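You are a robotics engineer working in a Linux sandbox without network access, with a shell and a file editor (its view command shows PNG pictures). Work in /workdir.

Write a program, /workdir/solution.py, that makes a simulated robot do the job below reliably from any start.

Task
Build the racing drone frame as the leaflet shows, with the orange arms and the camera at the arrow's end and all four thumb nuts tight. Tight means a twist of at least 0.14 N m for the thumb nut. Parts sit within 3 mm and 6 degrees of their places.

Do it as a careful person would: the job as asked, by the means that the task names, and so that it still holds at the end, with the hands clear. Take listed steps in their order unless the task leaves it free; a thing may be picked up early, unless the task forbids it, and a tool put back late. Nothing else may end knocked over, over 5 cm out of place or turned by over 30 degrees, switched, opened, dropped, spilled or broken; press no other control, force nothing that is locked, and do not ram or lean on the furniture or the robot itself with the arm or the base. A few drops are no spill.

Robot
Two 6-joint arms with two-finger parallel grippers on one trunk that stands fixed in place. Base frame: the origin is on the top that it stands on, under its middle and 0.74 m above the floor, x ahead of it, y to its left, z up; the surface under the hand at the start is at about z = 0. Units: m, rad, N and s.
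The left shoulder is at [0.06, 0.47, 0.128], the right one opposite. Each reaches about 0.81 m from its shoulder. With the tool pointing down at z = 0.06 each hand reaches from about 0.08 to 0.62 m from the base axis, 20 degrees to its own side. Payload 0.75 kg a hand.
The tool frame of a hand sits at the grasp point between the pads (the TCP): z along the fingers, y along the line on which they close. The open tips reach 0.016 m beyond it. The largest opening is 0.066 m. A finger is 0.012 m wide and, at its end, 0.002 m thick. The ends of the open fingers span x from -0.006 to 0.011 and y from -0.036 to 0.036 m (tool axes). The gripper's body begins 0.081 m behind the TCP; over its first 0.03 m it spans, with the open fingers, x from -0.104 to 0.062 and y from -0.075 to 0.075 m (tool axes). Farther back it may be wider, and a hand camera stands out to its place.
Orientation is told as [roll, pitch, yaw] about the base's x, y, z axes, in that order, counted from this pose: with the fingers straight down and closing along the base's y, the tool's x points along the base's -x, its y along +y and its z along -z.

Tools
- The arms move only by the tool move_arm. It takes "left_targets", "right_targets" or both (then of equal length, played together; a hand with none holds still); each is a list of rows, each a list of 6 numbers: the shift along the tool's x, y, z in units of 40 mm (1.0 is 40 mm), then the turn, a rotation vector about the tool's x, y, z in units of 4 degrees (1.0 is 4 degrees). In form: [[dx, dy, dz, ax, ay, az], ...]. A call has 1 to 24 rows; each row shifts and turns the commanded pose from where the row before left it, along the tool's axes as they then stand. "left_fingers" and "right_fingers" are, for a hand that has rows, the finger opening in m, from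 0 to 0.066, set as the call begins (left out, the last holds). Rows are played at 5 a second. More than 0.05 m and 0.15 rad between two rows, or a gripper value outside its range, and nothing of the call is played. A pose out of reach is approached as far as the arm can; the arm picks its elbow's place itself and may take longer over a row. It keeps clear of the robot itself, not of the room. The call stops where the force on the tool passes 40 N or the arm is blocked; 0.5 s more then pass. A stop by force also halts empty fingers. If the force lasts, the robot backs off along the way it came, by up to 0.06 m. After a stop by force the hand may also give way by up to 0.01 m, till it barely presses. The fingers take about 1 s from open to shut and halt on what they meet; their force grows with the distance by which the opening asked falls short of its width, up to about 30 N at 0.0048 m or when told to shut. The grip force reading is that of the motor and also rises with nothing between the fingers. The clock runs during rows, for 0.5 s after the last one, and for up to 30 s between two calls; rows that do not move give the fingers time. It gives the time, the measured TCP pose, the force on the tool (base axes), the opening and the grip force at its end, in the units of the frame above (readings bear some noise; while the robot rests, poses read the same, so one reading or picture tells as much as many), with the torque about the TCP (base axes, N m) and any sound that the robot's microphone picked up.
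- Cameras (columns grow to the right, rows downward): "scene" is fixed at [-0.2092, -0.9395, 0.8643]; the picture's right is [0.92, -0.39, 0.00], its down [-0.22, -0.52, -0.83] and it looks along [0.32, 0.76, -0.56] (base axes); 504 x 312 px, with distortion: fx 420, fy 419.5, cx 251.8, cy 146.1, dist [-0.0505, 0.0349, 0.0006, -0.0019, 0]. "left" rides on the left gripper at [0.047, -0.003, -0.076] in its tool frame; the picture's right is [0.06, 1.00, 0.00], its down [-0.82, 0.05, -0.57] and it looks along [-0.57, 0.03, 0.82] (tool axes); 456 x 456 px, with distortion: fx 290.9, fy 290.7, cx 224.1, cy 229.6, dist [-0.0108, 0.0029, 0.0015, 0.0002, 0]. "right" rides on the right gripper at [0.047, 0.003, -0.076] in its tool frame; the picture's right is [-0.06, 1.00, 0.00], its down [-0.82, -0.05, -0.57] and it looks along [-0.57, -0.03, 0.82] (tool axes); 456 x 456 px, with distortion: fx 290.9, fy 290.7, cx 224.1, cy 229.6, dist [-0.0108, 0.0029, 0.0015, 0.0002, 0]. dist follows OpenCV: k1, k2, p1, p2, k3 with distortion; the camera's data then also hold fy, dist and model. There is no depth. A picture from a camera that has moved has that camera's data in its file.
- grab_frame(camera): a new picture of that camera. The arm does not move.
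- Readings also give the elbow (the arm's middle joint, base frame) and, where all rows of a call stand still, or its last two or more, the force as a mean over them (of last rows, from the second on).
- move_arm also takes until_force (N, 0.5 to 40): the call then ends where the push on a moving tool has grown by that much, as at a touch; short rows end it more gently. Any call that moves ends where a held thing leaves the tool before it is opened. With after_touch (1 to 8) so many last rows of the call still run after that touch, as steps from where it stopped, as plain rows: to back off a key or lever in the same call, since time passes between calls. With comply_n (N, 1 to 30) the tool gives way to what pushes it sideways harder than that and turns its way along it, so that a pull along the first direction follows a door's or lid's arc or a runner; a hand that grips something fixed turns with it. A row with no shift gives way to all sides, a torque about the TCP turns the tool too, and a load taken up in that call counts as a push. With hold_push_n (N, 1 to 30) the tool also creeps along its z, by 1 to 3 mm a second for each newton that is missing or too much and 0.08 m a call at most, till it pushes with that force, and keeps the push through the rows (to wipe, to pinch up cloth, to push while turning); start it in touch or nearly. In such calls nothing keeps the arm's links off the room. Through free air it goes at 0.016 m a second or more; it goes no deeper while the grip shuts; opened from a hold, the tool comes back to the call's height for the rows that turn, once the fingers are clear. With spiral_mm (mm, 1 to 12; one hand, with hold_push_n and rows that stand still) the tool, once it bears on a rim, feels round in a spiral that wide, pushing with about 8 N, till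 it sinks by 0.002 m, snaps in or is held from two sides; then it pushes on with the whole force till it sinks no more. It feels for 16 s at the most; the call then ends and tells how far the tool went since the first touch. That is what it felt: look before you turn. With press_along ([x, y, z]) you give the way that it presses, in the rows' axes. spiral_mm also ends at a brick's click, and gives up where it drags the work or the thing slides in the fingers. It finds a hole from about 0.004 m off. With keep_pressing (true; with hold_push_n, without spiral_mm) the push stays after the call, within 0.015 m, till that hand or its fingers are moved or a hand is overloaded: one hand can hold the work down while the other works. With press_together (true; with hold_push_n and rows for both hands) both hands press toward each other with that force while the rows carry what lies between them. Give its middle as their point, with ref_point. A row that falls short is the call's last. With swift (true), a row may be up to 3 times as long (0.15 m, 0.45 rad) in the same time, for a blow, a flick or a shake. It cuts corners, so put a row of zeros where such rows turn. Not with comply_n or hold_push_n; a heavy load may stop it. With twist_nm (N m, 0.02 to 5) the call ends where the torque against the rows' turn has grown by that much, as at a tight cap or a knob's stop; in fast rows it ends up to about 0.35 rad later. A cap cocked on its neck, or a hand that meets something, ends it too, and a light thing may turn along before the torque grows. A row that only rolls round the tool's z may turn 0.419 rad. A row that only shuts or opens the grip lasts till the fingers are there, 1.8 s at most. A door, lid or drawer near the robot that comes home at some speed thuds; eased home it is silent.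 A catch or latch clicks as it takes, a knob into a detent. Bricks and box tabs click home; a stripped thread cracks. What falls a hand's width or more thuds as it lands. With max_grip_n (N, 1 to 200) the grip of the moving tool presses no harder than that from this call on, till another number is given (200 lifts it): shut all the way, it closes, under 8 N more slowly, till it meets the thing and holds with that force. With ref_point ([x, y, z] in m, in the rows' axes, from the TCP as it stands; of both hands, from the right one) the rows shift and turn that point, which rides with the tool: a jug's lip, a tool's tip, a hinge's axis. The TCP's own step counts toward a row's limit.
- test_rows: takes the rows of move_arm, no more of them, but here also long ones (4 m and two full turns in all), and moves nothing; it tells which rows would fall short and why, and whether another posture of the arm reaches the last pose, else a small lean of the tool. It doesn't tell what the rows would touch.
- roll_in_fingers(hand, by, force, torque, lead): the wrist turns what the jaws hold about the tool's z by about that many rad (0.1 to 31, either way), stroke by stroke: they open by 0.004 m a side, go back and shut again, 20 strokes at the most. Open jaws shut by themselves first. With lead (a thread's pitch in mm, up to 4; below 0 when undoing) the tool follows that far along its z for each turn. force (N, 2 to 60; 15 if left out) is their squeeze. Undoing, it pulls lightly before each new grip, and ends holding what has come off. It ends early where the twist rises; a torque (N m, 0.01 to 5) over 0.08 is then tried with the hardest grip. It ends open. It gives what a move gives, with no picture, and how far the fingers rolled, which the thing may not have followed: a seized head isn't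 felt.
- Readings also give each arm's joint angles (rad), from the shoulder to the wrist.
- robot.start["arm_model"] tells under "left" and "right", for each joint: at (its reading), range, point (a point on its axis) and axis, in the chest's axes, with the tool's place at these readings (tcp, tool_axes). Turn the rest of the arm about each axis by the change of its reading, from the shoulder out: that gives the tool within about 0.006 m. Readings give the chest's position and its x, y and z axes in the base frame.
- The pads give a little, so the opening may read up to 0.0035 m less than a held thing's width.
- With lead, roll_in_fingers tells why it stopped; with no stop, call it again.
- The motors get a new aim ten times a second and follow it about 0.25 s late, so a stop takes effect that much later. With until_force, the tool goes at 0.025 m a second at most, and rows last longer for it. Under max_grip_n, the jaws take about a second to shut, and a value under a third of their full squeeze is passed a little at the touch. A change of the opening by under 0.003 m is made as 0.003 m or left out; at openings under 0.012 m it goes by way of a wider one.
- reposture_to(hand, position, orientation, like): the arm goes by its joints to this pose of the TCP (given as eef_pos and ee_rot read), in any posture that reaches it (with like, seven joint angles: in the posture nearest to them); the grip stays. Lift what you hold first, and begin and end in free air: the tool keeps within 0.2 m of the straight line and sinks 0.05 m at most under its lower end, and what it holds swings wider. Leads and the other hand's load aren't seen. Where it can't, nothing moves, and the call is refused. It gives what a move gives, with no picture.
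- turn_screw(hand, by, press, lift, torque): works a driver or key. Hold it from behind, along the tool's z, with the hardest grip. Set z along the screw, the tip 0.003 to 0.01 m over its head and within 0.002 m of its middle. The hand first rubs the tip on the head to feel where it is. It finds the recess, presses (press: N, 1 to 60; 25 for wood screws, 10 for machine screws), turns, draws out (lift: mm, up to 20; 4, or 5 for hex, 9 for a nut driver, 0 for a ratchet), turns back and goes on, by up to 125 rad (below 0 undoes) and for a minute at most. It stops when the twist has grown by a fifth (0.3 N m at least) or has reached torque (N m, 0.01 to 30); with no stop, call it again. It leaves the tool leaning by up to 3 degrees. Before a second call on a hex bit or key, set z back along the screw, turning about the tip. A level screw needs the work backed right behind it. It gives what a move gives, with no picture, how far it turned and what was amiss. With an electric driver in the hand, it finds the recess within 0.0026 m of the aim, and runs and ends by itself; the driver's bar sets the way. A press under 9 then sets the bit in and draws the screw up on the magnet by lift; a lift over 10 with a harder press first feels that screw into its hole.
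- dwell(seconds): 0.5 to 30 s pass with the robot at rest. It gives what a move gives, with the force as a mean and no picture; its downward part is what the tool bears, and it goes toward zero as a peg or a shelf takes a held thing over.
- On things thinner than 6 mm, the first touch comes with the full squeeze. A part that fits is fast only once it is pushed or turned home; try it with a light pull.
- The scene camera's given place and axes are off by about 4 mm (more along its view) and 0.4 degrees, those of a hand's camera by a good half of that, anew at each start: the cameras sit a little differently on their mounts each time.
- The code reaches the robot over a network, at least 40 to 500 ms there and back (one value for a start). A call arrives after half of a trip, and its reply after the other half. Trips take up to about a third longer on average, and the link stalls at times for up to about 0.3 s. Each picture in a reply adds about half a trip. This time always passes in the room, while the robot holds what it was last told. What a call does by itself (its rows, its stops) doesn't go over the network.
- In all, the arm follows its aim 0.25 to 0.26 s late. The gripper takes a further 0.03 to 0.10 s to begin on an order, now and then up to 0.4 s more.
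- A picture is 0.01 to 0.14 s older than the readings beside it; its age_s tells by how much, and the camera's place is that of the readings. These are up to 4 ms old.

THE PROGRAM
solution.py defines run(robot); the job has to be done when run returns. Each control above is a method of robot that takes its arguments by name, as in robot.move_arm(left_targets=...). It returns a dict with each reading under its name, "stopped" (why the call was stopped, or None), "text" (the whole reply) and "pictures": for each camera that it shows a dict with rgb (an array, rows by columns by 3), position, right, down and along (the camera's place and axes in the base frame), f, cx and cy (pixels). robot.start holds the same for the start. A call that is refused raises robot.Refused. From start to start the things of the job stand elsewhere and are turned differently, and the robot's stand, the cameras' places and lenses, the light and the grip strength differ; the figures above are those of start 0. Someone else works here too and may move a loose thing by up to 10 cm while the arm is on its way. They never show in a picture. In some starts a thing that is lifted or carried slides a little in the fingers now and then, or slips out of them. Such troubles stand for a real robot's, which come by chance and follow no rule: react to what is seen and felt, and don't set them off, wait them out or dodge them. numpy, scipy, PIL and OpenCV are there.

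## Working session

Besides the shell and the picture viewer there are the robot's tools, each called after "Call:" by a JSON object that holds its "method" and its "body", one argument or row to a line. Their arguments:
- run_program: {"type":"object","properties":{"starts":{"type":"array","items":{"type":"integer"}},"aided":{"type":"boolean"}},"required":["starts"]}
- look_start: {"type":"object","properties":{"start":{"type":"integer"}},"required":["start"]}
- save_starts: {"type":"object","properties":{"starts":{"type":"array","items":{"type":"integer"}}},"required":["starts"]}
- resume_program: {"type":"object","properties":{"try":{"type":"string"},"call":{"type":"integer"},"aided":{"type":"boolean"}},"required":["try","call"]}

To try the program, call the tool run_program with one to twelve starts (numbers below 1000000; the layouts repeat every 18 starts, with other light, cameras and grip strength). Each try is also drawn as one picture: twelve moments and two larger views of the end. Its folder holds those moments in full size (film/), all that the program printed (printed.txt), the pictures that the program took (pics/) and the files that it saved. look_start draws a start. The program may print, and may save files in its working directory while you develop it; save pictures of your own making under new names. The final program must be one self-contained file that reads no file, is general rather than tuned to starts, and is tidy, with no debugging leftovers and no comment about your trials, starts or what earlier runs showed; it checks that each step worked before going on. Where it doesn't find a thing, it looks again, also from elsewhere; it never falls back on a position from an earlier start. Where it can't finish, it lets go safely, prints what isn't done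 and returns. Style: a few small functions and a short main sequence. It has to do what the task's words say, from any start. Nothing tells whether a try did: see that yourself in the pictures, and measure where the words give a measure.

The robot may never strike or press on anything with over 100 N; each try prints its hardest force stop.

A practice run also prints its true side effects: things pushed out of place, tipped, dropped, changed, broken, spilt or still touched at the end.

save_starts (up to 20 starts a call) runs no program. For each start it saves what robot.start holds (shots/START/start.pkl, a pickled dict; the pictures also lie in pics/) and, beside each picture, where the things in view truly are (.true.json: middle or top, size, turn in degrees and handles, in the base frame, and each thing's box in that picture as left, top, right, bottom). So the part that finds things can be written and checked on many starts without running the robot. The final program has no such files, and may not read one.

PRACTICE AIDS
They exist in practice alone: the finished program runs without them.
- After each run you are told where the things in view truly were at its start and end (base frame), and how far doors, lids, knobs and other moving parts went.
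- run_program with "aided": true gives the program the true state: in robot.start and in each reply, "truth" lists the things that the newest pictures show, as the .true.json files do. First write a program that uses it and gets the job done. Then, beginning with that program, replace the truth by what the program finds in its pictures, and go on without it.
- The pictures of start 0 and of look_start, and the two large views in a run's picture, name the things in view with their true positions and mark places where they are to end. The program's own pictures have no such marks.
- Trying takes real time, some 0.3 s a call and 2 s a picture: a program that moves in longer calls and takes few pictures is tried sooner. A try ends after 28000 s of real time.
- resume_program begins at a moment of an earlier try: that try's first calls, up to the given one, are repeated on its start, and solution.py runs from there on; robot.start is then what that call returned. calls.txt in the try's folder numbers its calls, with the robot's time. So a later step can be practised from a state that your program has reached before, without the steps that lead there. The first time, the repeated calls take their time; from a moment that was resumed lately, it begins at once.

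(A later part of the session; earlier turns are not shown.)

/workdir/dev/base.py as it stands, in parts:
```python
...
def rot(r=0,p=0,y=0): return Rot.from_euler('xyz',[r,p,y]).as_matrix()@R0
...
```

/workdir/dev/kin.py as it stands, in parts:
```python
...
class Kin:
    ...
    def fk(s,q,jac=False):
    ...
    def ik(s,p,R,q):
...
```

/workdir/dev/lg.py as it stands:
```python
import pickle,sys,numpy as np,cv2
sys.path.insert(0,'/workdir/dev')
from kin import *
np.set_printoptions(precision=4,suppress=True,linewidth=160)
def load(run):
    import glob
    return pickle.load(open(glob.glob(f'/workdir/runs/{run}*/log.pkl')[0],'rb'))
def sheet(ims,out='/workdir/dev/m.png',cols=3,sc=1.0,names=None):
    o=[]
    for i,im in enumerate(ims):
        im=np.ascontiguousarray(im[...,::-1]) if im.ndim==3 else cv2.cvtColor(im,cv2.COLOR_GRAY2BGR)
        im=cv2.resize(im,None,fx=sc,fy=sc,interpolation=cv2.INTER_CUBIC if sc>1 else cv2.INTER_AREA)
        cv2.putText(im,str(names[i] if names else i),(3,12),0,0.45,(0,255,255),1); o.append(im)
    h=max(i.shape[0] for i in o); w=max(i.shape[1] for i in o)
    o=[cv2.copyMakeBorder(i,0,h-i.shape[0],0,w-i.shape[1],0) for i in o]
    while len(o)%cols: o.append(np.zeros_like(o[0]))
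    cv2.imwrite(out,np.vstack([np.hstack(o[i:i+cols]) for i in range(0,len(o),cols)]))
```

View /workdir/dev/m.png

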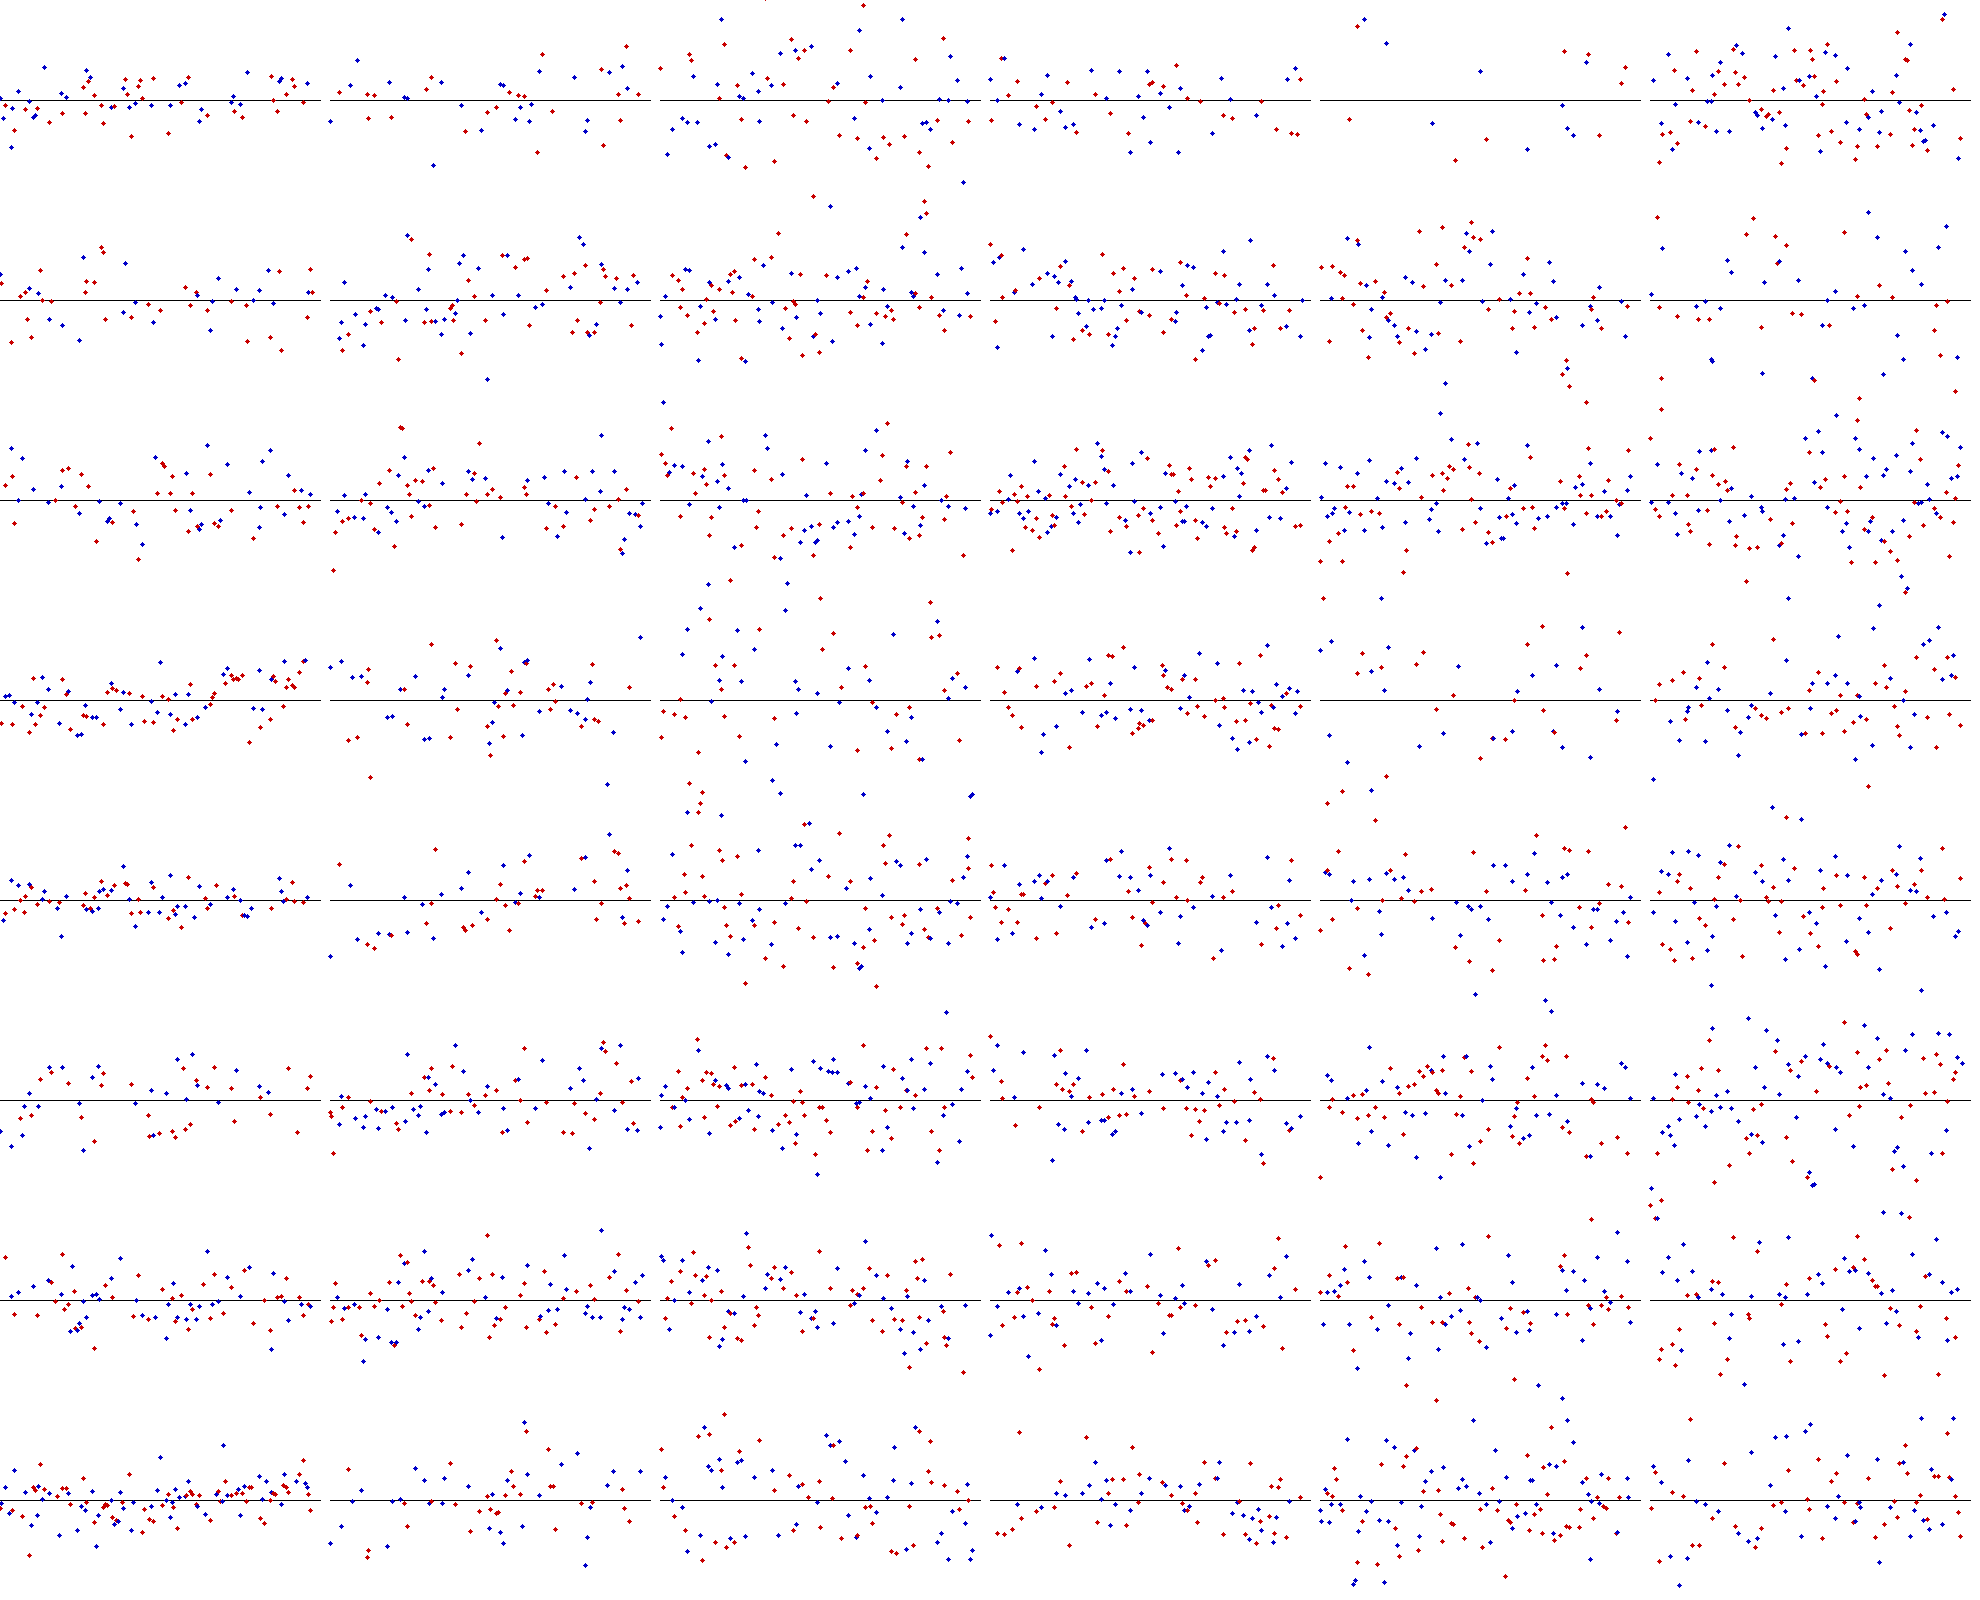

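```bash
cd /workdir/dev; cat > v7.py <<'E'
from lg import *
st,L=pickle.load(open(f'../runs/007_start2/log.pkl','rb')); K=Kin(st,'left')
M=[e for e in L if e[0]=='move' and e[1]=='left']
E=[]
for e in M[28:]:
    r=e[4]; q=np.array(r['left_joint angles'])[J]; p,R=K.fk(q); E.append(np.r_[(np.array(r['left_eef_pos'])-p)*1e3,Rot.from_matrix(rot(*r['left_ee_rot'])@R.T).as_rotvec()*1e3])
E=np.array(E); print(E.mean(0),E.std(0),np.diff(E,axis=0).std(0)/2**.5)
for e in M[44:62]:
    r=e[4]; c,_=K.ik(e[2],e[3],np.array(r['left_joint angles'])[J]); q,_=K.ik(np.array(r['left_eef_pos']),rot(*r['left_ee_rot']),c)
    print(np.array(r['left_joint angles'])[J],q,((c-q)*1e3).round(0))
P=[e for e in L if e[0]=='pic']
for e in P:
    c=e[4]['pictures']['left']; r=e[3]; R=rot(*r['left_ee_rot']); Rc=Rot.from_matrix(np.c_[c['right'],c['down'],c['along']]).as_matrix()
    print((R.T@(c['position']-r['left_eef_pos'])*1e3).round(2),(Rot.from_matrix(R.T@Rc).as_rotvec()*1e3).round(1),c['position'],c['right'])
print(P[0][4].keys(),P[0][4]['pictures']['left'].keys()); print(P[0][4]['text'])
E
python3 v7.py
```

```text
[ 0.078  -0.0425  0.2359  0.0019  0.0267 -0.1535] [0.325  0.2165 0.3719 1.2297 0.7972 0.9928] [0.2575 0.2051 0.3454 1.1759 0.6881 0.8251]
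[ 1.316  0.702  0.817 -0.005  1.628  1.332] [ 1.3169  0.7017  0.8164 -0.0067  1.6291  1.3318] [ -7. -16.  27.  10. -17. -12.]
[ 1.314  0.702  0.841 -0.003  1.614  1.325] [ 1.3139  0.7029  0.8376 -0.0032  1.6168  1.323 ] [ -6. -24.  21.  10. -16.  -7.]
[1.312 0.702 0.843 0.002 1.609 1.321] [1.312  0.7015 0.8416 0.0007 1.6112 1.3223] [ -5. -27.  21.   8. -15.  -6.]
[1.311 0.7   0.843 0.    1.607 1.321] [1.3116 0.7007 0.8419 0.0005 1.6085 1.3219] [ -4. -31.  30.   8. -23.  -5.]
[1.311 0.7   0.874 0.    1.576 1.319] [1.3113 0.6992 0.8739 0.0005 1.5779 1.3216] [ -3. -35.  16.   8.  -9.  -4.]
[1.311 0.695 0.876 0.    1.578 1.319] [1.3109 0.6942 0.8739 0.0015 1.5791 1.3201] [ -3. -37.  16.   7.  -5.  -2.]
[1.311 0.691 0.876 0.    1.583 1.319] [1.3108 0.6916 0.8733 0.001  1.5843 1.321 ] [ -2. -39.  16.   7.  -8.  -2.]
[1.311 0.684 0.88  0.    1.581 1.325] [ 1.3119  0.6845  0.8783 -0.0012  1.5827  1.3251] [ -3. -34.  10.   9.  -6.  -5.]
[1.311 0.681 0.881 0.    1.58  1.326] [1.3109 0.6799 0.8801 0.0012 1.5799 1.3261] [ -2. -28.   6.   8.  -5.  -7.]
[1.311 0.679 0.885 0.    1.571 1.326] [1.3111 0.6803 0.8815 0.0005 1.5728 1.3264] [ -2. -26.  16.   8. -10.  -9.]
[1.311 0.679 0.906 0.    1.55  1.326] [1.3113 0.6802 0.9026 0.0005 1.5517 1.3265] [ -2. -25.  13.   8.  -6. -11.]
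[1.311 0.679 0.909 0.003 1.548 1.319] [1.3111 0.6788 0.9069 0.0044 1.5499 1.3193] [ -2. -22.  20.   5. -13.  -6.]
[1.311 0.677 0.925 0.002 1.532 1.318] [1.3114 0.6765 0.9258 0.0006 1.5322 1.3177] [ -2. -17.  14.   7.  -9.  -3.]
[1.312 0.677 0.937 0.    1.518 1.318] [1.3114 0.6767 0.9378 0.0011 1.5181 1.3176] [ -2. -12.   8.   6.  -3.  -1.]
[ 1.299  0.541  1.047 -0.005  1.571  1.354] [ 1.2981  0.5417  1.0459 -0.0053  1.5724  1.3534] [ -2. -29.  14.   6.  -3.  -2.]
[ 1.299  0.539  1.108 -0.005  1.517  1.354] [ 1.2981  0.54    1.1058 -0.0042  1.5185  1.3547] [ -2. -25.  16.   5. -14.  -3.]
[ 1.299  0.534  1.124 -0.005  1.501  1.354] [ 1.2975  0.5331  1.1244 -0.0049  1.5005  1.3541] [ -3. -29.   9.   8.  -5.  -4.]
[ 1.297  0.531  1.126 -0.005  1.501  1.354] [ 1.2974  0.5306  1.1242 -0.0046  1.5022  1.354 ] [ -4. -34.  15.  10. -13.  -5.]
[ 47.54  -2.2  -75.93] [-488.4 -460.8 1458.3] [0.2649 0.0361 0.1645] [-0.0691  0.9976 -0.0063]
[ 48.11  -2.23 -75.61] [-488.  -461.2 1459.8] [0.2645 0.036  0.1524] [-0.0545  0.9984  0.0154]
[ 47.72  -2.6  -75.83] [-489.1 -461.6 1459.8] [0.2645 0.0387 0.1649] [-0.0575  0.9984 -0.0048]
[ 47.77  -2.14 -75.12] [-489.  -461.1 1458.7] [0.2648 0.0373 0.1672] [-0.0566  0.9984 -0.0111]
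[ 47.43  -3.65 -75.4 ] [-490.7 -462.7 1459.5] [0.3076 0.0882 0.1656] [0.9977 0.0684 0.0025]
[ 47.86  -3.63 -75.66] [-491.9 -463.  1459. ] [0.3077 0.0863 0.1546] [ 0.9978  0.0669 -0.0052]
[ 46.46  -3.46 -75.89] [-493.  -462.  1459.7] [0.3565 0.0556 0.166 ] [ 0.3045 -0.9525  0.0069]
[ 46.53  -3.38 -75.7 ] [-489.5 -461.8 1459.6] [0.3559 0.0533 0.1543] [ 0.3005 -0.9536 -0.0128]
[ 47.97  -2.96 -76.04] [-489.1 -463.3 1459.4] [0.2765 0.0725 0.1654] [ 0.668   0.7441 -0.002 ]
[ 46.93  -1.83 -75.85] [-489.4 -459.6 1459.9] [0.2823 0.0062 0.1669] [-0.7618  0.6478 -0.0059]
[ 46.63  -1.94 -75.67] [-489.9 -459.6 1459.9] [ 0.3144 -0.0053  0.1669] [-0.9982 -0.0603 -0.0004]
[ 46.31  -2.1  -75.71] [-490.1 -460.  1459.8] [ 0.3124 -0.0083  0.1525] [-0.9985 -0.0554  0.007 ]
[ 47.81  -2.1  -75.78] [-488.2 -459.9 1459.6] [0.2646 0.0383 0.1664] [-0.0691  0.9976 -0.0075]
dict_keys(['stopped', 'text', 'taken', 'truth', 'pictures']) dict_keys(['position', 'right', 'down', 'along', 'f', 'cx', 'cy', 'fy', 'dist', 'model', 'age_s', 'rgb'])
taken
```

```bash
cd /workdir/dev; python3 - <<'E'
import pickle,numpy as np
np.set_printoptions(precision=4,suppress=True,linewidth=160)
s=pickle.load(open('../shots/0/start.pkl','rb'))
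for side in('left','right'):
    m=s['arm_model'][side]
    for k,v in m.items(): print(side,k,np.array(v) if k!='point' and k!='axis' else np.array(v).tolist())
print([k for k in s.keys()])
E
cat > v8.py <<'E'
from lg import *
ims=[]
for run in('004','005'):
    st,L=load(run)
    for e in L:
        if e[0]=='pic' and e[2] in('orange','deck'): ims.append(e[4]['pictures'][e[1]]['rgb'][:300,60:400])
print(len(ims)); sheet(ims[::2][:12],cols=4,sc=1.2)
E
python3 v8.py
```

```text
left at [ 0.6297 -0.1875  0.      1.4027 -0.0003  1.9342  0.6276]
left range [[-3.0543  3.0543]
 [-1.8151  1.2217]
 [ 0.      0.    ]
 [ 0.0349  3.1067]
 [-3.0543  3.0543]
 [-1.8326  2.1991]
 [-3.0543  3.0543]]
left point [[0.06, 0.47, -0.048], [0.06, 0.47, 0.0], [0.06, 0.47, 0.0], [0.0621, 0.4685, 0.3059], [0.2136, 0.3581, 0.3755], [0.2894, 0.3029, 0.4103], [0.2888, 0.3034, 0.3056]]
left axis [[0.0, 0.0, -1.0], [0.5889, 0.8082, 0.0], [0.0, 0.0, 0.0], [0.5889, 0.8082, 0.0], [-0.7577, 0.5521, -0.3481], [0.5888, 0.8083, 0.0003], [0.0061, -0.0049, 1.0]]
left slides [False False False False False False False]
left tcp [0.2882 0.3038 0.2106]
left tool_axes [[-1.      0.0011  0.0054]
 [ 0.0011  1.      0.0049]
 [-0.0053  0.0049 -1.    ]]
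right at [1.0917 0.5243 0.     0.869  0.0003 1.7621 1.0891]
right range [[-3.0543  3.0543]
 [-1.8151  1.2217]
 [ 0.      0.    ]
 [ 0.0349  3.1067]
 [-3.0543  3.0543]
 [-1.8326  2.1991]
 [-3.0543  3.0543]]
right point [[0.06, -0.47, -0.048], [0.06, -0.47, 0.0], [0.06, -0.47, 0.0], [0.153, -0.291, 0.2299], [0.2437, -0.1163, 0.2652], [0.2891, -0.0289, 0.2829], [0.2884, -0.0302, 0.1781]]
right axis [[0.0, 0.0, 1.0], [-0.8874, 0.4609, 0.0], [0.0, 0.0, 0.0], [-0.8874, 0.4609, 0.0], [0.4537, 0.8735, 0.1765], [-0.8875, 0.4609, 0.0004], [-0.0067, -0.012, -0.9999]]
right slides [False False False False False False False]
right tcp [ 0.2878 -0.0313  0.0831]
right tool_axes [[-1.     -0.0019  0.006 ]
 [-0.002   0.9999 -0.012 ]
 [-0.0059 -0.012  -0.9999]]
['stopped', 'text', 'time', 'left_eef_pos', 'left_ee_rot', 'left_force', 'left_torque', 'left_grip_width', 'left_grasp_force', 'left_joint angles', 'left_elbow', 'right_eef_pos', 'right_ee_rot', 'right_force', 'right_torque', 'right_grip_width', 'right_grasp_force', 'right_joint angles', 'right_elbow', 'chest position', 'chest axes', 'pictures', 'arm_model']
27
```

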